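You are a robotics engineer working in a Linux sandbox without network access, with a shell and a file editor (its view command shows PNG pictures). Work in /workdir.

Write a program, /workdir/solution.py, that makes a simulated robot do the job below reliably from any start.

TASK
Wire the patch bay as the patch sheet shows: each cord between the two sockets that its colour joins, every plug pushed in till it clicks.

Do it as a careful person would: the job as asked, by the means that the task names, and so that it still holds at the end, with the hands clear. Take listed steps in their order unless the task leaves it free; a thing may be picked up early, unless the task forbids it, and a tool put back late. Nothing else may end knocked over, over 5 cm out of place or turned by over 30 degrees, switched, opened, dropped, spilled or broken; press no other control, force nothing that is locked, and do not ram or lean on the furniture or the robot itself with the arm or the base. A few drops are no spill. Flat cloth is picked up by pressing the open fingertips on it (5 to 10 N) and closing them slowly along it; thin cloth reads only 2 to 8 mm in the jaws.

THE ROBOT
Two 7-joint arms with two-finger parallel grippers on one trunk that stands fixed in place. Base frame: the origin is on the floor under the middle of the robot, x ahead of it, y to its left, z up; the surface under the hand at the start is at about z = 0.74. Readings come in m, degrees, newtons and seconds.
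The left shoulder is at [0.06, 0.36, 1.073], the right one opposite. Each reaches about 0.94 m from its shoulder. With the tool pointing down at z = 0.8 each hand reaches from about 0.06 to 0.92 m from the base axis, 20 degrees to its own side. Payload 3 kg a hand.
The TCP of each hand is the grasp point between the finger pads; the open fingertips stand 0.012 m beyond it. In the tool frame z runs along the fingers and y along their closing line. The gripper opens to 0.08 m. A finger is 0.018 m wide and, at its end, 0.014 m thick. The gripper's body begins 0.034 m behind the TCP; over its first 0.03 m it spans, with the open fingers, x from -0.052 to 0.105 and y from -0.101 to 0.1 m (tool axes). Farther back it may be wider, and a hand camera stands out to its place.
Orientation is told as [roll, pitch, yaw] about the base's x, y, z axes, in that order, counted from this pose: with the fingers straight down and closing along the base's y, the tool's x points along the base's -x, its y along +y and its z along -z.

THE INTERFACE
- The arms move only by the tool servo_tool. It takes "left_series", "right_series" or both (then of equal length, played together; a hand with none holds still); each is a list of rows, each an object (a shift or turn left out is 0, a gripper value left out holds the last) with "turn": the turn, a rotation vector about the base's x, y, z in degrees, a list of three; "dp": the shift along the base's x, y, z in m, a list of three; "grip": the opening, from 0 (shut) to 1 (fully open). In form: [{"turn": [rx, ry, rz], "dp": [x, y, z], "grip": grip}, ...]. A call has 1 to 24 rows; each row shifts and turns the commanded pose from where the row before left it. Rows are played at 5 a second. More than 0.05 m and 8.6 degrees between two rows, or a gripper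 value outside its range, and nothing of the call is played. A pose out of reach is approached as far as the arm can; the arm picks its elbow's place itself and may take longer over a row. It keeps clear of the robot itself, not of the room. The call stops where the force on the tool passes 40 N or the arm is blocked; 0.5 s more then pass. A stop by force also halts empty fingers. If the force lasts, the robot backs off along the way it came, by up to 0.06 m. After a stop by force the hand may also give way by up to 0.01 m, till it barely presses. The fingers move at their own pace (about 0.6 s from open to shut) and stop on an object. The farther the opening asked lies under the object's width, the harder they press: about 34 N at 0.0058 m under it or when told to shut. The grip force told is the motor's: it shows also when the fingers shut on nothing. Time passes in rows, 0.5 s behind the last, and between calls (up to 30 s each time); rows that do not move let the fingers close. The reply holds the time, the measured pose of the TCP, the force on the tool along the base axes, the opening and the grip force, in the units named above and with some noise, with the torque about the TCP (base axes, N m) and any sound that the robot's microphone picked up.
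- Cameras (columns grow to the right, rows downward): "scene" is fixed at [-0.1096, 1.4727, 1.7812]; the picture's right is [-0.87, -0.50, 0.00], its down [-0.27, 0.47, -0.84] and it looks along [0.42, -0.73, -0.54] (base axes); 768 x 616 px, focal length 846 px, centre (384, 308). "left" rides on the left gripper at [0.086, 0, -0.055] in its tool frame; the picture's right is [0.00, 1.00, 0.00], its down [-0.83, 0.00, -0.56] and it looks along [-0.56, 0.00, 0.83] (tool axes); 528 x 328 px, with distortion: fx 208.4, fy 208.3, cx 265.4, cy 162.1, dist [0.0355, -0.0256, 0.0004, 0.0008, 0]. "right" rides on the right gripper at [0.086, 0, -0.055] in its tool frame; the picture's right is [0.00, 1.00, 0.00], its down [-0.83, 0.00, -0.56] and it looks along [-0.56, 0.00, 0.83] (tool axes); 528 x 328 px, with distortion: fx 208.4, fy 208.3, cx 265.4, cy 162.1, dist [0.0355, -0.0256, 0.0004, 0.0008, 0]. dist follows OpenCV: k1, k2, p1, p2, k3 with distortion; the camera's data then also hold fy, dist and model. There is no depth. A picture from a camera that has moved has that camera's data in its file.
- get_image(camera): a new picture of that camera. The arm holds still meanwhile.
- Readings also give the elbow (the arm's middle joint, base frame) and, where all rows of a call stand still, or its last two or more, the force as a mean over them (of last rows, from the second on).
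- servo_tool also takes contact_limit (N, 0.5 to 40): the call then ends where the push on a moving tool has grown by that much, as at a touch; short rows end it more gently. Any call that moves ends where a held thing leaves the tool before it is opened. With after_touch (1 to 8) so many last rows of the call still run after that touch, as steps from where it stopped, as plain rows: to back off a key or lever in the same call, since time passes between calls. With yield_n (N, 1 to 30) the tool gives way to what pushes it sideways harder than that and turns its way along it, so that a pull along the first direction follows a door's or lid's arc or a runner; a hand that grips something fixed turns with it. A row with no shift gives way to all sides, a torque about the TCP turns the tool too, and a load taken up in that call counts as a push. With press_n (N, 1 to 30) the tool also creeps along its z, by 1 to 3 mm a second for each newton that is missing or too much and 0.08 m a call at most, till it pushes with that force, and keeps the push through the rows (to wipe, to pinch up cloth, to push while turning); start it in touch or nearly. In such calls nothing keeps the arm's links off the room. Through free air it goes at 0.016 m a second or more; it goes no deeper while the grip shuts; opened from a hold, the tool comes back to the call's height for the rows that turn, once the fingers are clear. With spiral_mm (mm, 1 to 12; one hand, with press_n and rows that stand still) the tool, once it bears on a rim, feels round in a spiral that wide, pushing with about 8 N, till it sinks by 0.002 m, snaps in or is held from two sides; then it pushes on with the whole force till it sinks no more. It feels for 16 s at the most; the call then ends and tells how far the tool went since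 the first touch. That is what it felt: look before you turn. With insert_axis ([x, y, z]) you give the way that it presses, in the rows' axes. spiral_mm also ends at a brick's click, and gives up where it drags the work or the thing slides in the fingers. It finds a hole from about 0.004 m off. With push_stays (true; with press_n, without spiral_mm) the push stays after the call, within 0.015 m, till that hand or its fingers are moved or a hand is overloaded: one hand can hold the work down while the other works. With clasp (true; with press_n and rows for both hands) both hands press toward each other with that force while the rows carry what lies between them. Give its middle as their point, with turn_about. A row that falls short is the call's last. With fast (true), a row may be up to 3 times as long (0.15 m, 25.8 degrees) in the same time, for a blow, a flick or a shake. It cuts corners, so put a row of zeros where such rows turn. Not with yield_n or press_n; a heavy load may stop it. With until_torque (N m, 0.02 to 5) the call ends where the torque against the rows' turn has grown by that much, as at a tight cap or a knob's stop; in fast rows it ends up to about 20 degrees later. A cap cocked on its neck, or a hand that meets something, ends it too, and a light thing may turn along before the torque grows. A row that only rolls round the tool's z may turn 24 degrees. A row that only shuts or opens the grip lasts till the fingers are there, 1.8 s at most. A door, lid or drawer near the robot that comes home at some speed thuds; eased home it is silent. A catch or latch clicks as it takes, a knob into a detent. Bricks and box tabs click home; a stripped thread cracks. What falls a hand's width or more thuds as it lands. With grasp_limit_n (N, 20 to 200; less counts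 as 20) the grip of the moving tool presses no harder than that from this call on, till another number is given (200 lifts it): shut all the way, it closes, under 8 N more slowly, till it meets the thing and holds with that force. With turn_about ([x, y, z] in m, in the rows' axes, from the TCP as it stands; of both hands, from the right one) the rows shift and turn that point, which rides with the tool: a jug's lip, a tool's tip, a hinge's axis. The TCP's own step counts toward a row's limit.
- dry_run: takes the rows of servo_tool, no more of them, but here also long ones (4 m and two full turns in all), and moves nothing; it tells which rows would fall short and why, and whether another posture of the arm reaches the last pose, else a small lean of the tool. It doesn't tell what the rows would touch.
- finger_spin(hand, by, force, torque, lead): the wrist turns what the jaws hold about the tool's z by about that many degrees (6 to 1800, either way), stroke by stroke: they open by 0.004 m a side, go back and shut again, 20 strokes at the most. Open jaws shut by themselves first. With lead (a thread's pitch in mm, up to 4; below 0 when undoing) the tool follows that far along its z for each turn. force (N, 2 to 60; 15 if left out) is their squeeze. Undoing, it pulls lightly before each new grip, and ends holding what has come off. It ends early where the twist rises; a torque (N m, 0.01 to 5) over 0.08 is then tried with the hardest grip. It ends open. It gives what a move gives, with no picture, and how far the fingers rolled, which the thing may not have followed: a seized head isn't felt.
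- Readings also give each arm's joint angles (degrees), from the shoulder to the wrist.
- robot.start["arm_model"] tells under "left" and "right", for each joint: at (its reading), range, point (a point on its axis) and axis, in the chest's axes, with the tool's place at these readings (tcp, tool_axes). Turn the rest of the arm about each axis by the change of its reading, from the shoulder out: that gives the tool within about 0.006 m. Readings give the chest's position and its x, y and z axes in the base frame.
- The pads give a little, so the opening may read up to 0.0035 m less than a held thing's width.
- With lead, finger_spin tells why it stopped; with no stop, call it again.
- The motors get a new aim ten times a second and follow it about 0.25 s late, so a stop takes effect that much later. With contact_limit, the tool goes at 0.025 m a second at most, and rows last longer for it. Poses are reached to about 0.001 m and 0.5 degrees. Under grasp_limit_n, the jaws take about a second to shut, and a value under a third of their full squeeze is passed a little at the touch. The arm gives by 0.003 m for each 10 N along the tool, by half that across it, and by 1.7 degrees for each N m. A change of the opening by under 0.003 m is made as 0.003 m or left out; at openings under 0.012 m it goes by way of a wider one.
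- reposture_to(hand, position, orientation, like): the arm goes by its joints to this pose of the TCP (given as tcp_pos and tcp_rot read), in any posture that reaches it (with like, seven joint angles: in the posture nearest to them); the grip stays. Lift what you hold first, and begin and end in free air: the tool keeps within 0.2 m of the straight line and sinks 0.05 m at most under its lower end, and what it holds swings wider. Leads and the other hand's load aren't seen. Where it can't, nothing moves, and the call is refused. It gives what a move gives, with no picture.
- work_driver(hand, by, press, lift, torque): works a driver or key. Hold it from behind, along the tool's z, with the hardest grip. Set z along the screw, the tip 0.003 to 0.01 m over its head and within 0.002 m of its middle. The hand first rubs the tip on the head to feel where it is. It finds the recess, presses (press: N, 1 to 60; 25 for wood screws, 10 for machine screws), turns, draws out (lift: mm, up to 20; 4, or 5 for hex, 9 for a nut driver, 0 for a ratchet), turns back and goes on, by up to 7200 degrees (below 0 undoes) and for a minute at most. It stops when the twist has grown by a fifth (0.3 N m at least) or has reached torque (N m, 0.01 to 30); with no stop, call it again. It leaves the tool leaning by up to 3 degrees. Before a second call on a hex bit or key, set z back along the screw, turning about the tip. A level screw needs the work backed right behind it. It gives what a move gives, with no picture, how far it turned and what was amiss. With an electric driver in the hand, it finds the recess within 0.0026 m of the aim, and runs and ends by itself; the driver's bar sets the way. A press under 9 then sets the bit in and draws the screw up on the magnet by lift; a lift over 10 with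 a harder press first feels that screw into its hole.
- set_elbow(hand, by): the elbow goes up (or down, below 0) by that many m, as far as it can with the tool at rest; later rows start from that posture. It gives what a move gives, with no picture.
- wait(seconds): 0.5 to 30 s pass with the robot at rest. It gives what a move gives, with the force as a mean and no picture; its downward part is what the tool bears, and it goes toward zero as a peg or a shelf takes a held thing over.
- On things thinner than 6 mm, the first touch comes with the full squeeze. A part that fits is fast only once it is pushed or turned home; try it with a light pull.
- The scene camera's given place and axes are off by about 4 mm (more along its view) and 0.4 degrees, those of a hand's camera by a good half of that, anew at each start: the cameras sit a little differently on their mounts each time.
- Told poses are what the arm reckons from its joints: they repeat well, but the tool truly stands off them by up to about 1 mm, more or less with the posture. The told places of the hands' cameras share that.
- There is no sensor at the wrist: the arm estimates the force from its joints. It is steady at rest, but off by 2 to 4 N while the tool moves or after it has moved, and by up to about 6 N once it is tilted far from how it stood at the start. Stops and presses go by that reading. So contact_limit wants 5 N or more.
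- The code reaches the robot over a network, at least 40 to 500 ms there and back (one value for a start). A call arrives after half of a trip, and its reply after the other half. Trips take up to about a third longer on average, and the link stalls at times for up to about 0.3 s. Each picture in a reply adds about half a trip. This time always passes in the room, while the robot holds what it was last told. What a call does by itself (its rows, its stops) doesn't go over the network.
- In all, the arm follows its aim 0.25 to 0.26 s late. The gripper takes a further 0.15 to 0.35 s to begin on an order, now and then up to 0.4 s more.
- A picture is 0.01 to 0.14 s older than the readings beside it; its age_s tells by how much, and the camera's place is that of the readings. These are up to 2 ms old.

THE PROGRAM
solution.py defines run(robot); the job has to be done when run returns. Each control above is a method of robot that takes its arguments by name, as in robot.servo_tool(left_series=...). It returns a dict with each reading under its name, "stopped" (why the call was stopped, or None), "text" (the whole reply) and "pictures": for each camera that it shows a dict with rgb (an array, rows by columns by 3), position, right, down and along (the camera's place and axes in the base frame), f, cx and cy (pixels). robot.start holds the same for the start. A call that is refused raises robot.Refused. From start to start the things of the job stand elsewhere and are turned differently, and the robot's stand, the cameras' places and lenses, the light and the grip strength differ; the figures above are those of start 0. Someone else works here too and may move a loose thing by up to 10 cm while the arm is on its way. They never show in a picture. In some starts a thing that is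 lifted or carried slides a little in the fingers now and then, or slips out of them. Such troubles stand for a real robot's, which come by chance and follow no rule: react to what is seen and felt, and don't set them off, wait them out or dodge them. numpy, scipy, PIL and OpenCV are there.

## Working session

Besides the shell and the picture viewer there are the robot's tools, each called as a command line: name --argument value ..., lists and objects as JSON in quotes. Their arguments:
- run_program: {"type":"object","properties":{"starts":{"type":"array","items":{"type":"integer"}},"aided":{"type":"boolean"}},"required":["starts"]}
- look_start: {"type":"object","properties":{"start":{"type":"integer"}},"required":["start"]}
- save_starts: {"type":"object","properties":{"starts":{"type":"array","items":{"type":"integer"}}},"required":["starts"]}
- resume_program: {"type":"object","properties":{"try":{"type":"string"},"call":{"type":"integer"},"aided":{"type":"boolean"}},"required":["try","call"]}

Start 0 reads:
time: 0.0
left_tcp_pos: [0.4726, 0.3429, 1.0836]
left_tcp_rot: [0.0, 0.0, 0.0]
left_wrist_force: [0.0, 0.0, 0.0]
left_moment: [0.0, 0.0, 0.0]
left_gripper_width: 0.08
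left_finger_force: 0.1
left_joint angles: [1.7, -24.1, 0.6, 141.7, 0.3, 62.4, 2.2]
left_elbow: [0.0062, 0.361, 1.395]
right_tcp_pos: [0.4825, -0.0521, 0.9975]
right_tcp_rot: [0.0, 0.0, 0.0]
right_wrist_force: [0.0, 0.0, 0.0]
right_moment: [0.0, 0.0, 0.0]
right_gripper_width: 0.08
right_finger_force: 0.1
right_joint angles: [31.2, 1.0, 4.9, 129.0, -0.1, 50.1, 36.2]
right_elbow: [0.131, -0.3091, 1.3878]
chest position: [-0.0001, 0.0, 1.073]
chest axes: [[1.0, 0.0, 0.0], [0.0, 1.0, 0.0], [0.0, 0.0, 1.0]]
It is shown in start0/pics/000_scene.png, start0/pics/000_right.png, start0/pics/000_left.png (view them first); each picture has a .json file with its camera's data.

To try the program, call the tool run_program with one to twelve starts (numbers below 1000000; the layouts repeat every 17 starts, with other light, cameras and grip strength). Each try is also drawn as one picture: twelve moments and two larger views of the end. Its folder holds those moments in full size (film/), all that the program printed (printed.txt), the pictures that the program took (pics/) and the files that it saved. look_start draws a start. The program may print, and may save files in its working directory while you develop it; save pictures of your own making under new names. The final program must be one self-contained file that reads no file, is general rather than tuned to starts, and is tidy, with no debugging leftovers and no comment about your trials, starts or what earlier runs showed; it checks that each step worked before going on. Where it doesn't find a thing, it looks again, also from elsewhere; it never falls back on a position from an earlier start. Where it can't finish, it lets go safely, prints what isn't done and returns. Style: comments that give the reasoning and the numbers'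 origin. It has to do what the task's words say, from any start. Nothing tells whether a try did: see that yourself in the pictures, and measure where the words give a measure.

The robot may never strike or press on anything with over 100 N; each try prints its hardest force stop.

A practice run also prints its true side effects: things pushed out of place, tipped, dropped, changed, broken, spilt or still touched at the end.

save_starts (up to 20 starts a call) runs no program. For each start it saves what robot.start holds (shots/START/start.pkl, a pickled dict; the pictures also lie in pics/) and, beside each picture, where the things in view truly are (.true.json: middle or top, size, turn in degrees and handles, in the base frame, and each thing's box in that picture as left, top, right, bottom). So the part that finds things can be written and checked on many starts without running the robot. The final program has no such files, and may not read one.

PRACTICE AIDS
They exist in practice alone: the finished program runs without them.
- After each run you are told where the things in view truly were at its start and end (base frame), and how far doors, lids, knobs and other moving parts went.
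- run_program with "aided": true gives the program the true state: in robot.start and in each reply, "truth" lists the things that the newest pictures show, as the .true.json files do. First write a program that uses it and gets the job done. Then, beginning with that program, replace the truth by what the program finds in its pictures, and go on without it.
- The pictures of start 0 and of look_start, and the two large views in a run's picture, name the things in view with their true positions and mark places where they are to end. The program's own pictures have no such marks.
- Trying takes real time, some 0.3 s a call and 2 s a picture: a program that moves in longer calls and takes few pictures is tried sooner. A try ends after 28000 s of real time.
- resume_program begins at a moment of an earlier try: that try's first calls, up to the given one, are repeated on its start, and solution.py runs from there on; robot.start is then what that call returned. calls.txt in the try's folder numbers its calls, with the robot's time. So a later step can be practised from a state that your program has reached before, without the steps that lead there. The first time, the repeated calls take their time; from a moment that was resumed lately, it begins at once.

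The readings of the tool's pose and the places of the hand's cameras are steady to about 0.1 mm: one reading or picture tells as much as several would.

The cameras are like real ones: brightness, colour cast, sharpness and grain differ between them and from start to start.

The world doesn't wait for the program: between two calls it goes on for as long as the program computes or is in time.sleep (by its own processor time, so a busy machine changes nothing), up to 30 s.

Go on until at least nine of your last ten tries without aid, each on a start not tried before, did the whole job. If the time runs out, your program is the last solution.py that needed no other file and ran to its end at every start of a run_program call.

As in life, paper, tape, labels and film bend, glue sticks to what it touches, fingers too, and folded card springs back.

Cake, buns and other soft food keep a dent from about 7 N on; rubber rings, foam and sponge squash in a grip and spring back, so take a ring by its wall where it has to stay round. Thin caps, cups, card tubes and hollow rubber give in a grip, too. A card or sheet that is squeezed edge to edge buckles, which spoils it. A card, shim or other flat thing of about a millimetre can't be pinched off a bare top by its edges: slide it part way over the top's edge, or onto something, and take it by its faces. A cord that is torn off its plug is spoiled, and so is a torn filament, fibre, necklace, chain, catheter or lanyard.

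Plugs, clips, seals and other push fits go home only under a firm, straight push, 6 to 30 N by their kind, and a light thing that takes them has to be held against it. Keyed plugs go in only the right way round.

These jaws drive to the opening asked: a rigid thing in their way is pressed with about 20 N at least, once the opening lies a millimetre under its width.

```bash
cd /workdir; ls -laR . | head -60; cat start0/pics/*.json; nproc; free -g; python3 -V; pip list 2>/dev/null
```

```text
.:
total 16
drwxr-xr-x  4 agent agent 4096 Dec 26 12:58 .
drwxr-xr-x 22 root  root  4096 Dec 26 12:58 ..
drwxr-xr-x  2 agent agent 4096 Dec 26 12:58 pics
drwxr-xr-x  3 agent agent 4096 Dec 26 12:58 start0

./pics:
total 8
drwxr-xr-x 2 agent agent 4096 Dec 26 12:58 .
drwxr-xr-x 4 agent agent 4096 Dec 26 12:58 ..

./start0:
total 12
drwxr-xr-x 3 agent agent 4096 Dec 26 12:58 .
drwxr-xr-x 4 agent agent 4096 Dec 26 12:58 ..
drwxr-xr-x 2 agent agent 4096 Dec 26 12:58 pics

./start0/pics:
total 1140
drwxr-xr-x 2 agent agent   4096 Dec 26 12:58 .
drwxr-xr-x 3 agent agent   4096 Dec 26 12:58 ..
-rw-r--r-- 1 agent agent    273 Jan  1  1970 000_left.json
-rw-r--r-- 1 agent agent 271214 Jan  1  1970 000_left.png
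-rw-r--r-- 1 agent agent    265 Jan  1  1970 000_right.json
-rw-r--r-- 1 agent agent 239030 Jan  1  1970 000_right.png
-rw-r--r-- 1 agent agent    199 Jan  1  1970 000_scene.json
-rw-r--r-- 1 agent agent 629371 Jan  1  1970 000_scene.png
{"position": [0.3864, 0.3434, 1.1374], "right": [-0.0007, 1.0, 0.0006], "down": [0.8264, 0.0003, 0.5631], "along": [0.5631, 0.0009, -0.8264], "f": 208.4, "cx": 265.4, "cy": 162.1, "fy": 208.3, "dist": [0.0355, -0.0256, 0.0004, 0.0008, 0], "model": "radial", "age_s": 0.032}{"position": [0.3971, -0.0509, 1.0525], "right": [0.0001, 1.0, 0.0], "down": [0.8269, -0.0, 0.5623], "along": [0.5623, -0.0, -0.8269], "f": 208.4, "cx": 265.4, "cy": 162.1, "fy": 208.3, "dist": [0.0355, -0.0256, 0.0004, 0.0008, 0], "model": "radial", "age_s": 0.05}{"position": [-0.1096, 1.4727, 1.7812], "right": [-0.868, -0.4966, 0.0], "down": [-0.2669, 0.4666, -0.8433], "along": [0.4187, -0.7319, -0.5375], "f": 846.2, "cx": 384.0, "cy": 308.0, "age_s": 0.044}2
               total        used        free      shared  buff/cache   available
Mem:               3           0           3           0           0           3
Swap:              0           0           0
Python 3.13.15
```

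View /workdir/start0/pics/000_scene.png

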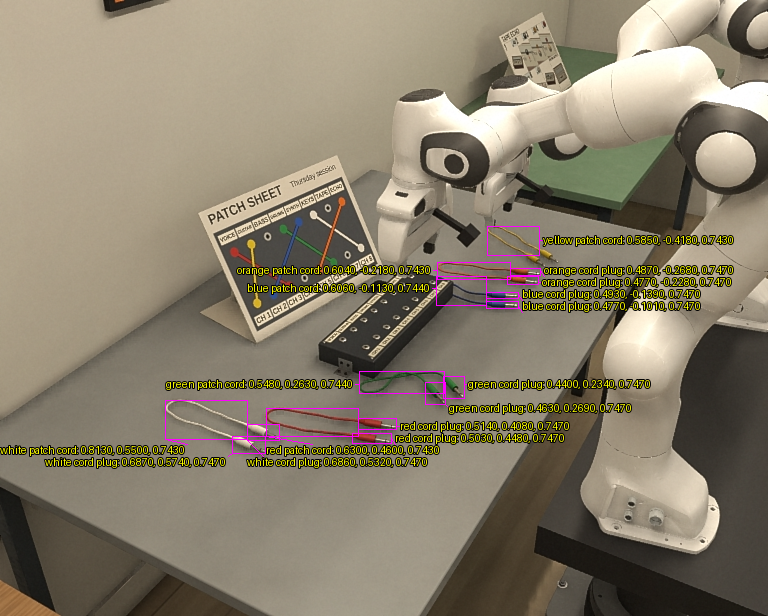

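View /workdir/start0/pics/000_right.png

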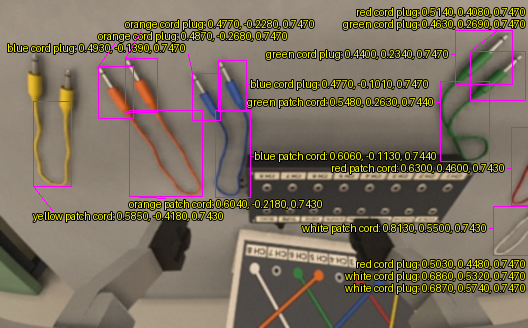

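View /workdir/start0/pics/000_left.png

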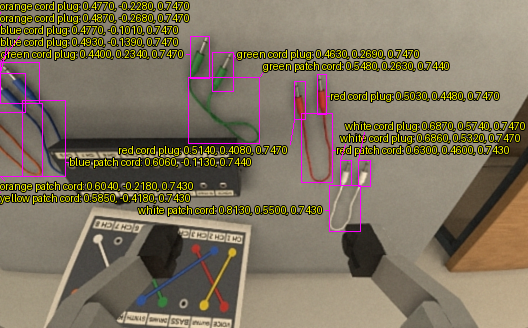

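save_starts --starts '[0,1,2,3,4,5,6,7,8,9,10,11,12,13,14,15,16]'

```text
shots/0: start.pkl, pics/000_scene.true.json, pics/000_right.true.json, pics/000_left.true.json
shots/1: start.pkl, pics/000_scene.true.json, pics/000_right.true.json, pics/000_left.true.json
shots/2: start.pkl, pics/000_scene.true.json, pics/000_right.true.json, pics/000_left.true.json
shots/3: start.pkl, pics/000_scene.true.json, pics/000_right.true.json, pics/000_left.true.json
shots/4: start.pkl, pics/000_scene.true.json, pics/000_right.true.json, pics/000_left.true.json
shots/5: start.pkl, pics/000_scene.true.json, pics/000_right.true.json, pics/000_left.true.json
shots/6: start.pkl, pics/000_scene.true.json, pics/000_right.true.json, pics/000_left.true.json
shots/7: start.pkl, pics/000_scene.true.json, pics/000_right.true.json, pics/000_left.true.json
shots/8: start.pkl, pics/000_scene.true.json, pics/000_right.true.json, pics/000_left.true.json
shots/9: start.pkl, pics/000_scene.true.json, pics/000_right.true.json, pics/000_left.true.json
shots/10: start.pkl, pics/000_scene.true.json, pics/000_right.true.json, pics/000_left.true.json
shots/11: start.pkl, pics/000_scene.true.json, pics/000_right.true.json, pics/000_left.true.json
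shots/12: start.pkl, pics/000_scene.true.json, pics/000_right.true.json, pics/000_left.true.json
shots/13: start.pkl, pics/000_scene.true.json, pics/000_right.true.json, pics/000_left.true.json
shots/14: start.pkl, pics/000_scene.true.json, pics/000_right.true.json, pics/000_left.true.json
shots/15: start.pkl, pics/000_scene.true.json, pics/000_right.true.json, pics/000_left.true.json
shots/16: start.pkl, pics/000_scene.true.json, pics/000_right.true.json, pics/000_left.true.json
```

```bash
cd /workdir; ls -la shots/0 shots/0/pics; cat shots/0/pics/000_scene.true.json; echo; python3 -c "
import pickle
d=pickle.load(open('shots/0/start.pkl','rb'))
for k,v in d.items():
    if k=='pictures':
        for c,p in v.items(): print(c,{a:(b if a!='rgb' else b.shape) for a,b in p.items()})
    else: print(k,repr(v))
"; python3 -c "
import cv2,scipy,numpy,PIL;print(cv2.__version__,scipy.__version__,numpy.__version__,PIL.__version__)"; python3 -c "import matplotlib" ; python3 -c "import mujoco"; python3 -c "import skimage"; python3 -c "import torch"
```

```text
shots/0:
total 2420
drwxr-xr-x  3 agent agent    4096 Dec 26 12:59 .
drwxr-xr-x 19 agent agent    4096 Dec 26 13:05 ..
drwxr-xr-x  2 agent agent    4096 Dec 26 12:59 pics
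-rw-r--r--  1 agent agent 2463208 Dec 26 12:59 start.pkl

shots/0/pics:
total 1108
drwxr-xr-x 2 agent agent   4096 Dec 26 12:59 .
drwxr-xr-x 3 agent agent   4096 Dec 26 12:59 ..
-rw-r--r-- 1 agent agent    273 Jan  1  1970 000_left.json
-rw-r--r-- 1 agent agent 252977 Jan  1  1970 000_left.png
-rw-r--r-- 1 agent agent   3059 Jan  1  1970 000_left.true.json
-rw-r--r-- 1 agent agent    265 Jan  1  1970 000_right.json
-rw-r--r-- 1 agent agent 214968 Jan  1  1970 000_right.png
-rw-r--r-- 1 agent agent   3064 Jan  1  1970 000_right.true.json
-rw-r--r-- 1 agent agent    199 Jan  1  1970 000_scene.json
-rw-r--r-- 1 agent agent 629068 Jan  1  1970 000_scene.png
-rw-r--r-- 1 agent agent   3077 Jan  1  1970 000_scene.true.json
{"time_s": 0.0, "things": [{"name": "green patch cord", "centre": [0.548, 0.263, 0.744], "corners": [[0.606, 0.309, 0.742], [0.591, 0.33, 0.742], [0.468, 0.216, 0.747], [0.487, 0.207, 0.746]], "top_z": 0.747, "box": [359, 371, 444, 393]}, {"name": "green cord plug", "centre": [0.44, 0.234, 0.747], "size": [0.014, 0.014, 0.073], "yaw": 58.0, "tilt": 90, "foot_top_z": [0.74, 0.754], "box": [443, 376, 464, 398]}, {"name": "green cord plug", "centre": [0.463, 0.269, 0.747], "size": [0.014, 0.014, 0.073], "yaw": 63.0, "tilt": 90, "foot_top_z": [0.74, 0.754], "box": [425, 382, 445, 404]}, {"name": "red patch cord", "centre": [0.63, 0.46, 0.743], "corners": [[0.712, 0.466, 0.742], [0.707, 0.492, 0.742], [0.535, 0.457, 0.747], [0.546, 0.417, 0.747]], "top_z": 0.747, "box": [266, 408, 358, 436]}, {"name": "red cord plug", "centre": [0.514, 0.408, 0.747], "size": [0.014, 0.014, 0.073], "yaw": -76.0, "tilt": 90, "foot_top_z": [0.74, 0.754], "box": [358, 418, 396, 429]}, {"name": "red cord plug", "centre": [0.503, 0.448, 0.747], "size": [0.014, 0.014, 0.073], "yaw": 105.0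, "tilt": 90, "foot_top_z": [0.74, 0.754], "box": [352, 433, 391, 443]}, {"name": "white patch cord", "centre": [0.813, 0.55, 0.743], "corners": [[0.893, 0.538, 0.742], [0.894, 0.564, 0.742], [0.721, 0.573, 0.747], [0.72, 0.531, 0.747]], "top_z": 0.747, "box": [165, 400, 247, 439]}, {"name": "white cord plug", "centre": [0.686, 0.532, 0.747], "size": [0.014, 0.014, 0.073], "yaw": 90.0, "tilt": 90, "foot_top_z": [0.74, 0.754], "box": [247, 424, 279, 440]}, {"name": "white cord plug", "centre": [0.687, 0.574, 0.747], "size": [0.014, 0.014, 0.073], "yaw": -92.0, "tilt": 90, "foot_top_z": [0.74, 0.754], "box": [232, 436, 265, 453]}, {"name": "blue patch cord", "centre": [0.606, -0.113, 0.744], "corners": [[0.688, -0.113, 0.744], [0.508, -0.088, 0.747], [0.524, -0.127, 0.747], [0.679, -0.143, 0.742]], "top_z": 0.747, "box": [436, 276, 486, 305]}, {"name": "blue cord plug", "centre": [0.493, -0.139, 0.747], "size": [0.014, 0.014, 0.073], "yaw": -68.0, "tilt": 90, "foot_top_z": [0.74, 0.754], "box": [486, 292, 518, 298]}, {"name": "blue cord plug", "centre": [0.477, -0.101, 0.747], "size": [0.014, 0.014, 0.073], "yaw": 113.0, "tilt": 90, "foot_top_z": [0.74, 0.755], "box": [486, 301, 518, 308]}, {"name": "orange patch cord", "centre": [0.604, -0.218, 0.743], "corners": [[0.684, -0.213, 0.742], [0.678, -0.184, 0.742], [0.509, -0.22, 0.747], [0.519, -0.26, 0.747]], "top_z": 0.747, "box": [437, 262, 510, 279]}, {"name": "orange cord plug", "centre": [0.487, -0.268, 0.747], "size": [0.014, 0.014, 0.073], "yaw": -77.0, "tilt": 90, "foot_top_z": [0.74, 0.754], "box": [510, 268, 540, 275]}, {"name": "orange cord plug", "centre": [0.477, -0.228, 0.747], "size": [0.014, 0.014, 0.073], "yaw": 104.0, "tilt": 90, "foot_top_z": [0.74, 0.754], "box": [507, 276, 538, 284]}, {"name": "yellow patch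 cord", "centre": [0.585, -0.418, 0.743], "corners": [[0.662, -0.444, 0.742], [0.515, -0.355, 0.747], [0.494, -0.391, 0.747], [0.646, -0.47, 0.742]], "top_z": 0.747, "box": [487, 226, 539, 255]}]}
stopped None
text 'time: 0.0\nleft_tcp_pos: [0.4726, 0.3429, 1.0836]\nleft_tcp_rot: [0.0, 0.0, 0.0]\nleft_wrist_force: [0.0, 0.0, 0.0]\nleft_moment: [0.0, 0.0, 0.0]\nleft_gripper_width: 0.08\nleft_finger_force: 0.1\nleft_joint angles: [1.7, -24.1, 0.6, 141.7, 0.3, 62.4, 2.2]\nleft_elbow: [0.0062, 0.361, 1.395]\nright_tcp_pos: [0.4825, -0.0521, 0.9975]\nright_tcp_rot: [0.0, 0.0, 0.0]\nright_wrist_force: [0.0, 0.0, 0.0]\nright_moment: [0.0, 0.0, 0.0]\nright_gripper_width: 0.08\nright_finger_force: 0.1\nright_joint angles: [31.2, 1.0, 4.9, 129.0, -0.1, 50.1, 36.2]\nright_elbow: [0.131, -0.3091, 1.3878]\nchest position: [-0.0001, 0.0, 1.073]\nchest axes: [[1.0, 0.0, 0.0], [0.0, 1.0, 0.0], [0.0, 0.0, 1.0]]'
time 0.0
left_tcp_pos [0.4726, 0.3429, 1.0836]
left_tcp_rot [0.0, 0.0, 0.0]
left_wrist_force [0.0, 0.0, 0.0]
left_moment [0.0, 0.0, 0.0]
left_gripper_width 0.08
left_finger_force 0.1
left_joint angles [1.7, -24.1, 0.6, 141.7, 0.3, 62.4, 2.2]
left_elbow [0.0062, 0.361, 1.395]
right_tcp_pos [0.4825, -0.0521, 0.9975]
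right_tcp_rot [0.0, 0.0, 0.0]
right_wrist_force [0.0, 0.0, 0.0]
right_moment [0.0, 0.0, 0.0]
right_gripper_width 0.08
right_finger_force 0.1
right_joint angles [31.2, 1.0, 4.9, 129.0, -0.1, 50.1, 36.2]
right_elbow [0.131, -0.3091, 1.3878]
chest position [-0.0001, 0.0, 1.073]
chest axes [[1.0, 0.0, 0.0], [0.0, 1.0, 0.0], [0.0, 0.0, 1.0]]
scene {'position': array([-0.1096,  1.4727,  1.7812]), 'right': array([-0.868 , -0.4966,  0.    ]), 'down': array([-0.2669,  0.4666, -0.8433]), 'along': array([ 0.4187, -0.7319, -0.5375]), 'f': 846.2, 'cx': 384.0, 'cy': 308.0, 'age_s': 0.044, 'rgb': (616, 768, 3)}
right {'position': array([ 0.3971, -0.0509,  1.0525]), 'right': array([1.e-04, 1.e+00, 0.e+00]), 'down': array([ 0.8269, -0.    ,  0.5623]), 'along': array([ 0.5623, -0.    , -0.8269]), 'f': 208.4, 'cx': 265.4, 'cy': 162.1, 'fy': 208.3, 'dist': array([ 0.0355, -0.0256,  0.0004,  0.0008,  0.    ]), 'model': 'radial', 'age_s': 0.05, 'rgb': (328, 528, 3)}
left {'position': array([0.3864, 0.3434, 1.1374]), 'right': array([-7.e-04,  1.e+00,  6.e-04]), 'down': array([8.264e-01, 3.000e-04, 5.631e-01]), 'along': array([ 0.5631,  0.0009, -0.8264]), 'f': 208.4, 'cx': 265.4, 'cy': 162.1, 'fy': 208.3, 'dist': array([ 0.0355, -0.0256,  0.0004,  0.0008,  0.    ]), 'model': 'radial', 'age_s': 0.032, 'rgb': (328, 528, 3)}
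arm_model {'left': {'at': [1.72, -24.08, 0.62, 141.66, 0.29, 62.43, 2.17], 'range': [[-164.0, 164.0], [-99.0, 99.0], [-164.0, 164.0], [6.0, 174.0], [-164.0, 164.0], [-33.0, 179.0], [-209.0, 119.0]], 'point': [[0.06, 0.36, 0.0], [0.06, 0.36, 0.0], [-0.0689, 0.3639, 0.2885], [0.0064, 0.3607, 0.3222], [0.3846, 0.346, 0.2175], [0.3846, 0.346, 0.2175], [0.4726, 0.3427, 0.1105]], 'axis': [[0.0, 0.0, -1.0], [0.0301, 0.9995, 0.0], [0.4079, -0.0123, -0.913], [0.04, 0.9992, 0.0044], [-0.8857, 0.0334, 0.463], [0.0377, 0.9993, -0.0001], [0.0001, 0.0, 1.0]], 'slides': [False, False, False, False, False, False, False], 'tcp': [0.4726, 0.3427, 0.0105], 'tool_axes': [[-1.0, -0.0002, 0.0001], [-0.0002, 1.0, 0.0], [-0.0001, 0.0, -1.0]]}, 'right': {'at': [31.25, 0.95, 4.86, 128.98, -0.1, 50.13, 36.19], 'range': [[-164.0, 164.0], [-99.0, 99.0], [-164.0, 164.0], [6.0, 174.0], [-164.0, 164.0], [-33.0, 179.0], [-209.0, 119.0]], 'point': [[0.06, -0.36, 0.0], [0.06, -0.36, 0.0], [0.0645, -0.3573, 0.316], [0.1311, -0.3087, 0.3146], [0.4116, -0.1037, 0.1314], [0.4116, -0.1037, 0.1314], [0.4826, -0.0518, 0.0243]], 'axis': [[0.0, 0.0, 1.0], [-0.5187, 0.8549, 0.0], [0.0142, 0.0086, 0.9999], [-0.5893, 0.8079, 0.0014], [0.619, 0.4526, -0.6419], [-0.5903, 0.8072, 0.0], [-0.0009, -0.0006, -1.0]], 'slides': [False, False, False, False, False, False, False], 'tcp': [0.4825, -0.0519, -0.0757], 'tool_axes': [[-1.0, 0.0002, 0.0009], [0.0002, 1.0, -0.0006], [-0.0009, -0.0006, -1.0]]}}
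4.12.0 1.16.1 2.3.5 12.3.0Traceback (most recent call last):
  File "<string>", line 1, in <module>
    import matplotlib
ModuleNotFoundError: No module named 'matplotlib'
Traceback (most recent call last):
  File "<string>", line 1, in <module>
    import skimage
ModuleNotFoundError: No module named 'skimage'
Traceback (most recent call last):
  File "<string>", line 1, in <module>
    import torch
ModuleNotFoundError: No module named 'torch'
```

```bash
cd /workdir; mkdir -p v; python3 -c "
import cv2,numpy as np
for g in range(3):
    ims=[cv2.imread(f'shots/{s}/pics/000_scene.png') for s in range(g*6,min(17,g*6+6))]
    for i,im in enumerate(ims): cv2.putText(im,str(g*6+i),(10,30),0,1,(0,0,255),2)
    while len(ims)<6: ims.append(np.zeros_like(ims[0]))
    cv2.imwrite(f'v/scene{g}.png',np.vstack([np.hstack(ims[:3]),np.hstack(ims[3:])]))
"
python3 -c "
import json,pickle
for s in range(17):
    d=pickle.load(open(f'shots/{s}/start.pkl','rb'))
    print(s,d['left_tcp_pos'],d['right_tcp_pos'],d['chest position'],d['pictures']['scene']['position'], d['arm_model']['left']['point'][0])
    T={}
    for c in ['scene','left','right']:
        for t in json.load(open(f'shots/{s}/pics/000_{c}.true.json'))['things']:
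            T[(t['name'],tuple(t['centre']))]=t
    for k in sorted(T):
        t=T[k]
        if 'patch cord' not in k[0]: print('   ',k,t.get('yaw'),t.get('size'),t.get('foot_top_z'))
"
```

```text
0 [0.4726, 0.3429, 1.0836] [0.4825, -0.0521, 0.9975] [-0.0001, 0.0, 1.073] [-0.1096  1.4727  1.7812] [0.06, 0.36, 0.0]
    ('blue cord plug', (0.477, -0.101, 0.747)) 113.0 [0.014, 0.014, 0.073] [0.74, 0.755]
    ('blue cord plug', (0.493, -0.139, 0.747)) -68.0 [0.014, 0.014, 0.073] [0.74, 0.754]
    ('green cord plug', (0.44, 0.234, 0.747)) 58.0 [0.014, 0.014, 0.073] [0.74, 0.754]
    ('green cord plug', (0.463, 0.269, 0.747)) 63.0 [0.014, 0.014, 0.073] [0.74, 0.754]
    ('orange cord plug', (0.477, -0.228, 0.747)) 104.0 [0.014, 0.014, 0.073] [0.74, 0.754]
    ('orange cord plug', (0.487, -0.268, 0.747)) -77.0 [0.014, 0.014, 0.073] [0.74, 0.754]
    ('red cord plug', (0.503, 0.448, 0.747)) 105.0 [0.014, 0.014, 0.073] [0.74, 0.754]
    ('red cord plug', (0.514, 0.408, 0.747)) -76.0 [0.014, 0.014, 0.073] [0.74, 0.754]
    ('white cord plug', (0.686, 0.532, 0.747)) 90.0 [0.014, 0.014, 0.073] [0.74, 0.754]
    ('white cord plug', (0.687, 0.574, 0.747)) -92.0 [0.014, 0.014, 0.073] [0.74, 0.754]
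1 [0.4966, 0.3266, 0.9974] [0.4059, -0.0548, 1.0625] [-0.0, 0.0, 1.0731] [0.4637 0.9801 1.4081] [0.06, 0.36, 0.0]
    ('blue cord plug', (0.494, -0.033, 0.747)) 115.0 [0.014, 0.014, 0.073] [0.74, 0.754]
    ('blue cord plug', (0.512, -0.072, 0.747)) -66.0 [0.014, 0.014, 0.073] [0.74, 0.754]
    ('green cord plug', (0.465, 0.316, 0.747)) -76.0 [0.014, 0.014, 0.073] [0.74, 0.754]
    ('green cord plug', (0.476, 0.275, 0.747)) 106.0 [0.014, 0.014, 0.073] [0.74, 0.754]
    ('orange cord plug', (0.515, -0.179, 0.747)) 56.0 [0.014, 0.014, 0.073] [0.74, 0.755]
    ('orange cord plug', (0.541, -0.144, 0.747)) 63.0 [0.014, 0.014, 0.073] [0.74, 0.754]
    ('red cord plug', (0.645, 0.417, 0.747)) -104.0 [0.014, 0.014, 0.073] [0.74, 0.754]
    ('red cord plug', (0.655, 0.458, 0.747)) 77.0 [0.014, 0.014, 0.073] [0.74, 0.754]
    ('white cord plug', (0.621, 0.542, 0.747)) 92.0 [0.014, 0.014, 0.073] [0.74, 0.754]
    ('white cord plug', (0.621, 0.584, 0.747)) -90.0 [0.014, 0.014, 0.073] [0.74, 0.754]
2 [0.5029, 0.3254, 1.0718] [0.5137, -0.1936, 0.9941] [0.0, -0.0001, 1.073] [ 0.2392 -0.1378  1.8887] [0.06, 0.36, 0.0]
    ('blue cord plug', (0.384, -0.14, 0.747)) -108.0 [0.014, 0.014, 0.073] [0.74, 0.754]
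    ('blue cord plug', (0.396, -0.1, 0.747)) 73.0 [0.014, 0.014, 0.073] [0.74, 0.754]
    ('green cord plug', (0.434, 0.291, 0.747)) 100.0 [0.014, 0.014, 0.073] [0.738, 0.756]
    ('green cord plug', (0.435, 0.332, 0.747)) 100.0 [0.014, 0.014, 0.073] [0.738, 0.756]
    ('orange cord plug', (0.478, -0.255, 0.747)) 111.0 [0.014, 0.014, 0.073] [0.74, 0.754]
    ('orange cord plug', (0.493, -0.294, 0.747)) -70.0 [0.014, 0.014, 0.073] [0.74, 0.754]
    ('red cord plug', (0.53, 0.4, 0.747)) -83.0 [0.014, 0.014, 0.073] [0.736, 0.759]
    ('red cord plug', (0.536, 0.443, 0.747)) -107.0 [0.014, 0.014, 0.073] [0.737, 0.757]
    ('white cord plug', (0.39, 0.413, 0.747)) -105.0 [0.014, 0.014, 0.073] [0.739, 0.755]
    ('white cord plug', (0.402, 0.453, 0.747)) -107.0 [0.014, 0.014, 0.073] [0.739, 0.755]
3 [0.5229, 0.2258, 1.024] [0.5514, -0.2483, 1.0818] [-0.0001, -0.0, 1.073] [ 0.4994 -0.2702  1.851 ] [0.06, 0.36, 0.0]
    ('blue cord plug', (0.504, -0.264, 0.747)) 117.0 [0.014, 0.014, 0.073] [0.74, 0.755]
    ('blue cord plug', (0.523, -0.301, 0.747)) -63.0 [0.014, 0.014, 0.073] [0.74, 0.754]
    ('green cord plug', (0.579, 0.139, 0.747)) -114.0 [0.014, 0.014, 0.073] [0.74, 0.754]
    ('green cord plug', (0.596, 0.178, 0.747)) -114.0 [0.014, 0.014, 0.073] [0.739, 0.755]
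    ('orange cord plug', (0.64, -0.419, 0.747)) -102.0 [0.014, 0.014, 0.073] [0.74, 0.754]
    ('orange cord plug', (0.649, -0.378, 0.747)) 79.0 [0.014, 0.014, 0.073] [0.74, 0.754]
    ('red cord plug', (0.563, 0.277, 0.747)) 107.0 [0.014, 0.014, 0.073] [0.74, 0.754]
    ('red cord plug', (0.575, 0.237, 0.747)) -74.0 [0.014, 0.014, 0.073] [0.74, 0.754]
    ('white cord plug', (0.527, 0.406, 0.747)) -89.0 [0.014, 0.014, 0.073] [0.74, 0.754]
    ('white cord plug', (0.528, 0.364, 0.747)) 92.0 [0.014, 0.014, 0.073] [0.74, 0.754]
4 [0.5007, 0.2755, 1.0614] [0.489, -0.1782, 1.0864] [-0.0, 0.0001, 1.073] [ 0.0542 -0.9141  1.8166] [0.06, 0.36, 0.0]
    ('blue cord plug', (0.424, -0.191, 0.747)) 101.0 [0.014, 0.014, 0.073] [0.74, 0.755]
    ('blue cord plug', (0.432, -0.232, 0.747)) -79.0 [0.014, 0.014, 0.073] [0.74, 0.754]
    ('green cord plug', (0.442, 0.182, 0.747)) -73.0 [0.014, 0.014, 0.073] [0.74, 0.754]
    ('green cord plug', (0.455, 0.142, 0.747)) -72.0 [0.014, 0.014, 0.073] [0.74, 0.755]
    ('orange cord plug', (0.446, -0.313, 0.747)) 98.0 [0.014, 0.014, 0.073] [0.74, 0.754]
    ('orange cord plug', (0.451, -0.355, 0.747)) -83.0 [0.014, 0.014, 0.073] [0.74, 0.754]
    ('red cord plug', (0.457, 0.303, 0.747)) -114.0 [0.014, 0.014, 0.073] [0.74, 0.754]
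    ('red cord plug', (0.474, 0.342, 0.747)) 68.0 [0.014, 0.014, 0.073] [0.74, 0.754]
    ('white cord plug', (0.436, 0.46, 0.747)) -63.0 [0.014, 0.014, 0.073] [0.74, 0.754]
    ('white cord plug', (0.456, 0.423, 0.747)) 119.0 [0.014, 0.014, 0.073] [0.74, 0.754]
5 [0.5413, 0.2447, 1.0477] [0.5398, -0.204, 1.0597] [-0.0001, -0.0, 1.0731] [ 0.1641 -0.9172  1.8169] [0.06, 0.36, 0.0]
    ('blue cord plug', (0.434, -0.21, 0.747)) 95.0 [0.014, 0.014, 0.073] [0.74, 0.755]
    ('blue cord plug', (0.437, -0.252, 0.747)) 95.0 [0.014, 0.014, 0.073] [0.74, 0.755]
    ('green cord plug', (0.499, 0.282, 0.747)) -85.0 [0.014, 0.014, 0.073] [0.74, 0.754]
    ('green cord plug', (0.503, 0.24, 0.747)) 96.0 [0.014, 0.014, 0.073] [0.74, 0.754]
    ('orange cord plug', (0.498, -0.314, 0.747)) 105.0 [0.014, 0.014, 0.073] [0.74, 0.754]
    ('orange cord plug', (0.508, -0.355, 0.747)) -76.0 [0.014, 0.014, 0.073] [0.74, 0.754]
    ('red cord plug', (0.562, 0.326, 0.747)) -99.0 [0.014, 0.014, 0.073] [0.74, 0.754]
    ('red cord plug', (0.568, 0.367, 0.747)) 82.0 [0.014, 0.014, 0.073] [0.74, 0.755]
    ('white cord plug', (0.462, 0.393, 0.747)) -84.0 [0.014, 0.014, 0.073] [0.74, 0.754]
    ('white cord plug', (0.466, 0.351, 0.747)) 96.0 [0.014, 0.014, 0.073] [0.74, 0.754]
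6 [0.6133, 0.3249, 1.0131] [0.5207, -0.2483, 1.0019] [0.0001, -0.0, 1.0729] [ 0.1135 -0.094   2.2059] [0.06, 0.36, 0.0]
    ('blue cord plug', (0.389, -0.118, 0.747)) 112.0 [0.014, 0.014, 0.073] [0.74, 0.755]
    ('blue cord plug', (0.405, -0.157, 0.747)) -68.0 [0.014, 0.014, 0.073] [0.74, 0.755]
    ('green cord plug', (0.411, 0.244, 0.747)) -63.0 [0.014, 0.014, 0.073] [0.74, 0.754]
    ('green cord plug', (0.431, 0.207, 0.747)) 118.0 [0.014, 0.014, 0.073] [0.74, 0.754]
    ('orange cord plug', (0.466, -0.371, 0.747)) -114.0 [0.014, 0.014, 0.073] [0.74, 0.754]
    ('orange cord plug', (0.482, -0.332, 0.747)) 67.0 [0.014, 0.014, 0.073] [0.74, 0.754]
    ('red cord plug', (0.605, 0.327, 0.747)) -94.0 [0.014, 0.014, 0.073] [0.74, 0.754]
    ('red cord plug', (0.608, 0.369, 0.747)) 87.0 [0.014, 0.014, 0.073] [0.74, 0.754]
    ('white cord plug', (0.445, 0.383, 0.747)) -64.0 [0.014, 0.014, 0.073] [0.74, 0.754]
    ('white cord plug', (0.464, 0.346, 0.747)) 117.0 [0.014, 0.014, 0.073] [0.74, 0.754]
7 [0.4106, 0.3855, 1.0764] [0.6382, -0.1209, 1.0012] [-0.0, -0.0002, 1.073] [0.3745 0.3039 1.8902] [0.06, 0.36, 0.0]
    ('blue cord plug', (0.545, -0.187, 0.747)) 85.0 [0.014, 0.014, 0.073] [0.74, 0.754]
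    ('blue cord plug', (0.551, -0.147, 0.747)) 78.0 [0.014, 0.014, 0.073] [0.74, 0.754]
    ('green cord plug', (0.537, 0.348, 0.747)) 6.0 [0.014, 0.014, 0.073] [0.74, 0.755]
    ('green cord plug', (0.537, 0.389, 0.748)) -96.0 [0.014, 0.014, 0.073] [0.739, 0.756]
    ('orange cord plug', (0.582, -0.269, 0.747)) 91.0 [0.014, 0.014, 0.073] [0.74, 0.754]
    ('orange cord plug', (0.591, -0.234, 0.747)) -96.0 [0.014, 0.014, 0.073] [0.74, 0.754]
    ('red cord plug', (0.416, 0.384, 0.747)) -113.0 [0.014, 0.014, 0.073] [0.739, 0.755]
    ('red cord plug', (0.432, 0.422, 0.747)) -113.0 [0.014, 0.014, 0.073] [0.74, 0.755]
    ('white cord plug', (0.454, 0.569, 0.747)) -86.0 [0.014, 0.014, 0.073] [0.74, 0.754]
    ('white cord plug', (0.457, 0.527, 0.747)) 96.0 [0.014, 0.014, 0.073] [0.74, 0.754]
8 [0.665, 0.1589, 1.0679] [0.6002, -0.2749, 1.0871] [-0.0, -0.0001, 1.073] [0.2088 0.112  1.8497] [0.06, 0.36, 0.0]
    ('blue cord plug', (0.467, -0.238, 0.747)) 127.0 [0.014, 0.014, 0.073] [0.74, 0.755]
    ('blue cord plug', (0.492, -0.271, 0.747)) -53.0 [0.014, 0.014, 0.073] [0.74, 0.754]
    ('green cord plug', (0.547, 0.148, 0.747)) -84.0 [0.014, 0.014, 0.073] [0.74, 0.754]
    ('green cord plug', (0.552, 0.106, 0.747)) 98.0 [0.014, 0.014, 0.073] [0.74, 0.754]
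    ('orange cord plug', (0.468, -0.382, 0.747)) 93.0 [0.014, 0.014, 0.073] [0.74, 0.754]
    ('orange cord plug', (0.47, -0.424, 0.747)) -88.0 [0.014, 0.014, 0.073] [0.74, 0.754]
    ('red cord plug', (0.446, 0.149, 0.747)) -95.0 [0.014, 0.014, 0.073] [0.74, 0.754]
    ('red cord plug', (0.449, 0.191, 0.747)) 85.0 [0.014, 0.014, 0.073] [0.74, 0.754]
    ('white cord plug', (0.524, 0.341, 0.747)) -71.0 [0.014, 0.014, 0.073] [0.74, 0.754]
    ('white cord plug', (0.538, 0.302, 0.747)) 111.0 [0.014, 0.014, 0.073] [0.74, 0.754]
9 [0.5005, 0.2448, 1.0798] [0.6424, -0.2478, 1.0249] [-0.0001, 0.0, 1.0729] [ 0.3029 -0.1661  1.9233] [0.06, 0.36, 0.0]
    ('blue cord plug', (0.447, -0.224, 0.747)) 112.0 [0.014, 0.014, 0.073] [0.74, 0.754]
    ('blue cord plug', (0.463, -0.263, 0.747)) 112.0 [0.014, 0.014, 0.073] [0.739, 0.755]
    ('green cord plug', (0.437, 0.164, 0.747)) -76.0 [0.014, 0.014, 0.073] [0.74, 0.754]
    ('green cord plug', (0.447, 0.132, 0.747)) 106.0 [0.014, 0.014, 0.073] [0.74, 0.754]
    ('orange cord plug', (0.626, -0.356, 0.747)) -91.0 [0.014, 0.014, 0.073] [0.74, 0.754]
    ('orange cord plug', (0.626, -0.314, 0.747)) 90.0 [0.014, 0.014, 0.073] [0.74, 0.754]
    ('red cord plug', (0.4, 0.232, 0.747)) -104.0 [0.014, 0.014, 0.073] [0.74, 0.755]
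    ('red cord plug', (0.424, 0.274, 0.747)) -106.0 [0.014, 0.014, 0.073] [0.74, 0.755]
    ('white cord plug', (0.419, 0.361, 0.747)) -88.0 [0.014, 0.014, 0.073] [0.74, 0.754]
    ('white cord plug', (0.421, 0.319, 0.747)) 93.0 [0.014, 0.014, 0.073] [0.74, 0.754]
10 [0.505, 0.2929, 1.0128] [0.6316, -0.2447, 0.9935] [-0.0, -0.0002, 1.0729] [0.4307 0.3563 1.8303] [0.06, 0.36, 0.0]
    ('blue cord plug', (0.561, -0.323, 0.747)) 83.0 [0.014, 0.014, 0.073] [0.739, 0.755]
    ('blue cord plug', (0.577, -0.284, 0.747)) 84.0 [0.014, 0.014, 0.073] [0.739, 0.755]
    ('green cord plug', (0.437, 0.115, 0.747)) -89.0 [0.014, 0.014, 0.073] [0.74, 0.754]
    ('green cord plug', (0.438, 0.073, 0.747)) -100.0 [0.014, 0.014, 0.073] [0.74, 0.754]
    ('orange cord plug', (0.59, -0.385, 0.747)) 101.0 [0.014, 0.014, 0.073] [0.739, 0.755]
    ('orange cord plug', (0.597, -0.424, 0.747)) 104.0 [0.014, 0.014, 0.073] [0.74, 0.754]
    ('red cord plug', (0.665, 0.336, 0.747)) 97.0 [0.014, 0.014, 0.073] [0.74, 0.754]
    ('red cord plug', (0.669, 0.295, 0.747)) -84.0 [0.014, 0.014, 0.073] [0.74, 0.754]
    ('white cord plug', (0.568, 0.401, 0.747)) 81.0 [0.014, 0.014, 0.073] [0.74, 0.754]
    ('white cord plug', (0.575, 0.442, 0.747)) -100.0 [0.014, 0.014, 0.073] [0.74, 0.754]
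11 [0.5394, 0.2174, 1.0544] [0.5482, -0.2225, 1.0833] [0.0, -0.0002, 1.0732] [0.1158 0.0139 1.8246] [0.06, 0.36, 0.0]
    ('blue cord plug', (0.431, -0.311, 0.747)) -120.0 [0.014, 0.014, 0.073] [0.74, 0.755]
    ('blue cord plug', (0.452, -0.274, 0.747)) 61.0 [0.014, 0.014, 0.073] [0.74, 0.755]
    ('green cord plug', (0.575, 0.237, 0.747)) -86.0 [0.014, 0.014, 0.073] [0.74, 0.754]
    ('green cord plug', (0.578, 0.195, 0.747)) 96.0 [0.014, 0.014, 0.073] [0.74, 0.754]
    ('orange cord plug', (0.502, -0.401, 0.747)) -90.0 [0.014, 0.014, 0.073] [0.74, 0.754]
    ('orange cord plug', (0.502, -0.359, 0.747)) 91.0 [0.014, 0.014, 0.073] [0.74, 0.754]
    ('red cord plug', (0.467, 0.291, 0.747)) 106.0 [0.014, 0.014, 0.073] [0.74, 0.754]
    ('red cord plug', (0.478, 0.251, 0.747)) -75.0 [0.014, 0.014, 0.073] [0.74, 0.754]
    ('white cord plug', (0.512, 0.436, 0.747)) -76.0 [0.014, 0.014, 0.073] [0.74, 0.754]
    ('white cord plug', (0.522, 0.395, 0.747)) 105.0 [0.014, 0.014, 0.073] [0.74, 0.754]
12 [0.4868, 0.3558, 1.0926] [0.5566, -0.1302, 1.0019] [0.0001, 0.0, 1.073] [ 0.2494 -0.2873  2.1924] [0.06, 0.36, 0.0]
    ('blue cord plug', (0.442, -0.069, 0.747)) -114.0 [0.014, 0.014, 0.073] [0.74, 0.754]
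    ('blue cord plug', (0.459, -0.031, 0.747)) 67.0 [0.014, 0.014, 0.073] [0.74, 0.755]
    ('green cord plug', (0.418, 0.342, 0.747)) 68.0 [0.014, 0.014, 0.073] [0.74, 0.754]
    ('green cord plug', (0.436, 0.38, 0.747)) -116.0 [0.014, 0.014, 0.073] [0.74, 0.754]
    ('orange cord plug', (0.584, -0.277, 0.747)) -94.0 [0.014, 0.014, 0.073] [0.74, 0.754]
    ('orange cord plug', (0.586, -0.235, 0.747)) 87.0 [0.014, 0.014, 0.073] [0.74, 0.754]
    ('red cord plug', (0.547, 0.434, 0.747)) -97.0 [0.014, 0.014, 0.073] [0.74, 0.754]
    ('red cord plug', (0.552, 0.476, 0.747)) 84.0 [0.014, 0.014, 0.073] [0.74, 0.754]
    ('white cord plug', (0.599, 0.6, 0.747)) -63.0 [0.014, 0.014, 0.073] [0.74, 0.754]
    ('white cord plug', (0.619, 0.563, 0.747)) 118.0 [0.014, 0.014, 0.073] [0.74, 0.754]
13 [0.5556, 0.424, 1.045] [0.409, -0.0345, 1.0453] [0.0001, 0.0, 1.073] [ 0.4834 -0.4889  1.6606] [0.06, 0.36, 0.0]
    ('blue cord plug', (0.491, -0.063, 0.747)) -105.0 [0.014, 0.014, 0.073] [0.74, 0.754]
    ('blue cord plug', (0.5, -0.022, 0.747)) -110.0 [0.014, 0.014, 0.073] [0.74, 0.754]
    ('green cord plug', (0.396, 0.284, 0.747)) 93.0 [0.014, 0.014, 0.073] [0.74, 0.754]
    ('green cord plug', (0.41, 0.324, 0.747)) 72.0 [0.014, 0.014, 0.073] [0.74, 0.754]
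    ('orange cord plug', (0.419, -0.141, 0.747)) 112.0 [0.014, 0.014, 0.073] [0.74, 0.754]
    ('orange cord plug', (0.434, -0.176, 0.747)) 82.0 [0.014, 0.014, 0.073] [0.739, 0.756]
    ('red cord plug', (0.626, 0.486, 0.747)) -92.0 [0.014, 0.014, 0.073] [0.74, 0.754]
    ('red cord plug', (0.627, 0.528, 0.747)) 89.0 [0.014, 0.014, 0.073] [0.74, 0.754]
    ('white cord plug', (0.554, 0.586, 0.747)) 87.0 [0.014, 0.014, 0.073] [0.74, 0.754]
    ('white cord plug', (0.557, 0.628, 0.747)) -94.0 [0.014, 0.014, 0.073] [0.74, 0.754]
14 [0.565, 0.2154, 1.1003] [0.5096, -0.2464, 1.0049] [0.0, 0.0001, 1.073] [ 0.2092 -0.3859  2.1694] [0.06, 0.36, 0.0]
    ('blue cord plug', (0.466, -0.2, 0.747)) 101.0 [0.014, 0.014, 0.073] [0.74, 0.755]
    ('blue cord plug', (0.474, -0.241, 0.747)) -78.0 [0.014, 0.014, 0.073] [0.74, 0.754]
    ('green cord plug', (0.53, 0.223, 0.747)) 126.0 [0.014, 0.014, 0.073] [0.739, 0.755]
    ('green cord plug', (0.554, 0.191, 0.747)) 129.0 [0.014, 0.014, 0.073] [0.74, 0.754]
    ('orange cord plug', (0.572, -0.416, 0.747)) -90.0 [0.014, 0.014, 0.073] [0.74, 0.754]
    ('orange cord plug', (0.572, -0.374, 0.747)) 91.0 [0.014, 0.014, 0.073] [0.74, 0.754]
    ('red cord plug', (0.419, 0.262, 0.747)) 102.0 [0.014, 0.014, 0.073] [0.739, 0.755]
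    ('red cord plug', (0.428, 0.221, 0.747)) 102.0 [0.014, 0.014, 0.073] [0.739, 0.755]
    ('white cord plug', (0.387, 0.39, 0.747)) -67.0 [0.014, 0.014, 0.073] [0.74, 0.754]
    ('white cord plug', (0.404, 0.352, 0.747)) 115.0 [0.014, 0.014, 0.073] [0.74, 0.754]
15 [0.4692, 0.335, 1.0839] [0.5988, -0.1985, 1.072] [-0.0001, 0.0001, 1.0731] [0.3874 0.3703 1.9356] [0.06, 0.36, 0.0]
    ('blue cord plug', (0.408, -0.09, 0.747)) 111.0 [0.014, 0.014, 0.073] [0.74, 0.755]
    ('blue cord plug', (0.423, -0.129, 0.747)) -69.0 [0.014, 0.014, 0.073] [0.74, 0.755]
    ('green cord plug', (0.489, 0.277, 0.747)) 63.0 [0.014, 0.014, 0.073] [0.74, 0.754]
    ('green cord plug', (0.51, 0.314, 0.747)) -119.0 [0.014, 0.014, 0.073] [0.74, 0.754]
    ('orange cord plug', (0.617, -0.341, 0.747)) -90.0 [0.014, 0.014, 0.073] [0.74, 0.754]
    ('orange cord plug', (0.617, -0.299, 0.747)) 91.0 [0.014, 0.014, 0.073] [0.74, 0.754]
    ('red cord plug', (0.534, 0.387, 0.747)) -98.0 [0.014, 0.014, 0.073] [0.74, 0.754]
    ('red cord plug', (0.539, 0.429, 0.747)) 84.0 [0.014, 0.014, 0.073] [0.74, 0.754]
    ('white cord plug', (0.39, 0.506, 0.747)) -74.0 [0.014, 0.014, 0.073] [0.74, 0.754]
    ('white cord plug', (0.403, 0.466, 0.747)) 108.0 [0.014, 0.014, 0.073] [0.74, 0.754]
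16 [0.5624, 0.2707, 1.1007] [0.5311, -0.2503, 1.053] [-0.0001, -0.0, 1.0731] [-0.0058  0.7689  1.0874] [0.06, 0.36, 0.0]
    ('blue cord plug', (0.488, -0.125, 0.747)) 106.0 [0.014, 0.014, 0.073] [0.74, 0.755]
    ('blue cord plug', (0.499, -0.166, 0.747)) -74.0 [0.014, 0.014, 0.073] [0.74, 0.754]
    ('green cord plug', (0.443, 0.18, 0.747)) 84.0 [0.014, 0.014, 0.073] [0.74, 0.754]
    ('green cord plug', (0.449, 0.222, 0.747)) -98.0 [0.014, 0.014, 0.073] [0.74, 0.754]
    ('orange cord plug', (0.442, -0.317, 0.747)) 116.0 [0.014, 0.014, 0.073] [0.74, 0.754]
    ('orange cord plug', (0.46, -0.355, 0.747)) -64.0 [0.014, 0.014, 0.073] [0.74, 0.754]
    ('red cord plug', (0.52, 0.309, 0.747)) 96.0 [0.014, 0.014, 0.073] [0.74, 0.755]
    ('red cord plug', (0.528, 0.272, 0.747)) 102.0 [0.014, 0.014, 0.073] [0.74, 0.754]
    ('white cord plug', (0.509, 0.41, 0.747)) 49.0 [0.014, 0.014, 0.073] [0.74, 0.754]
    ('white cord plug', (0.559, 0.453, 0.747)) 37.0 [0.014, 0.014, 0.073] [0.739, 0.755]
```

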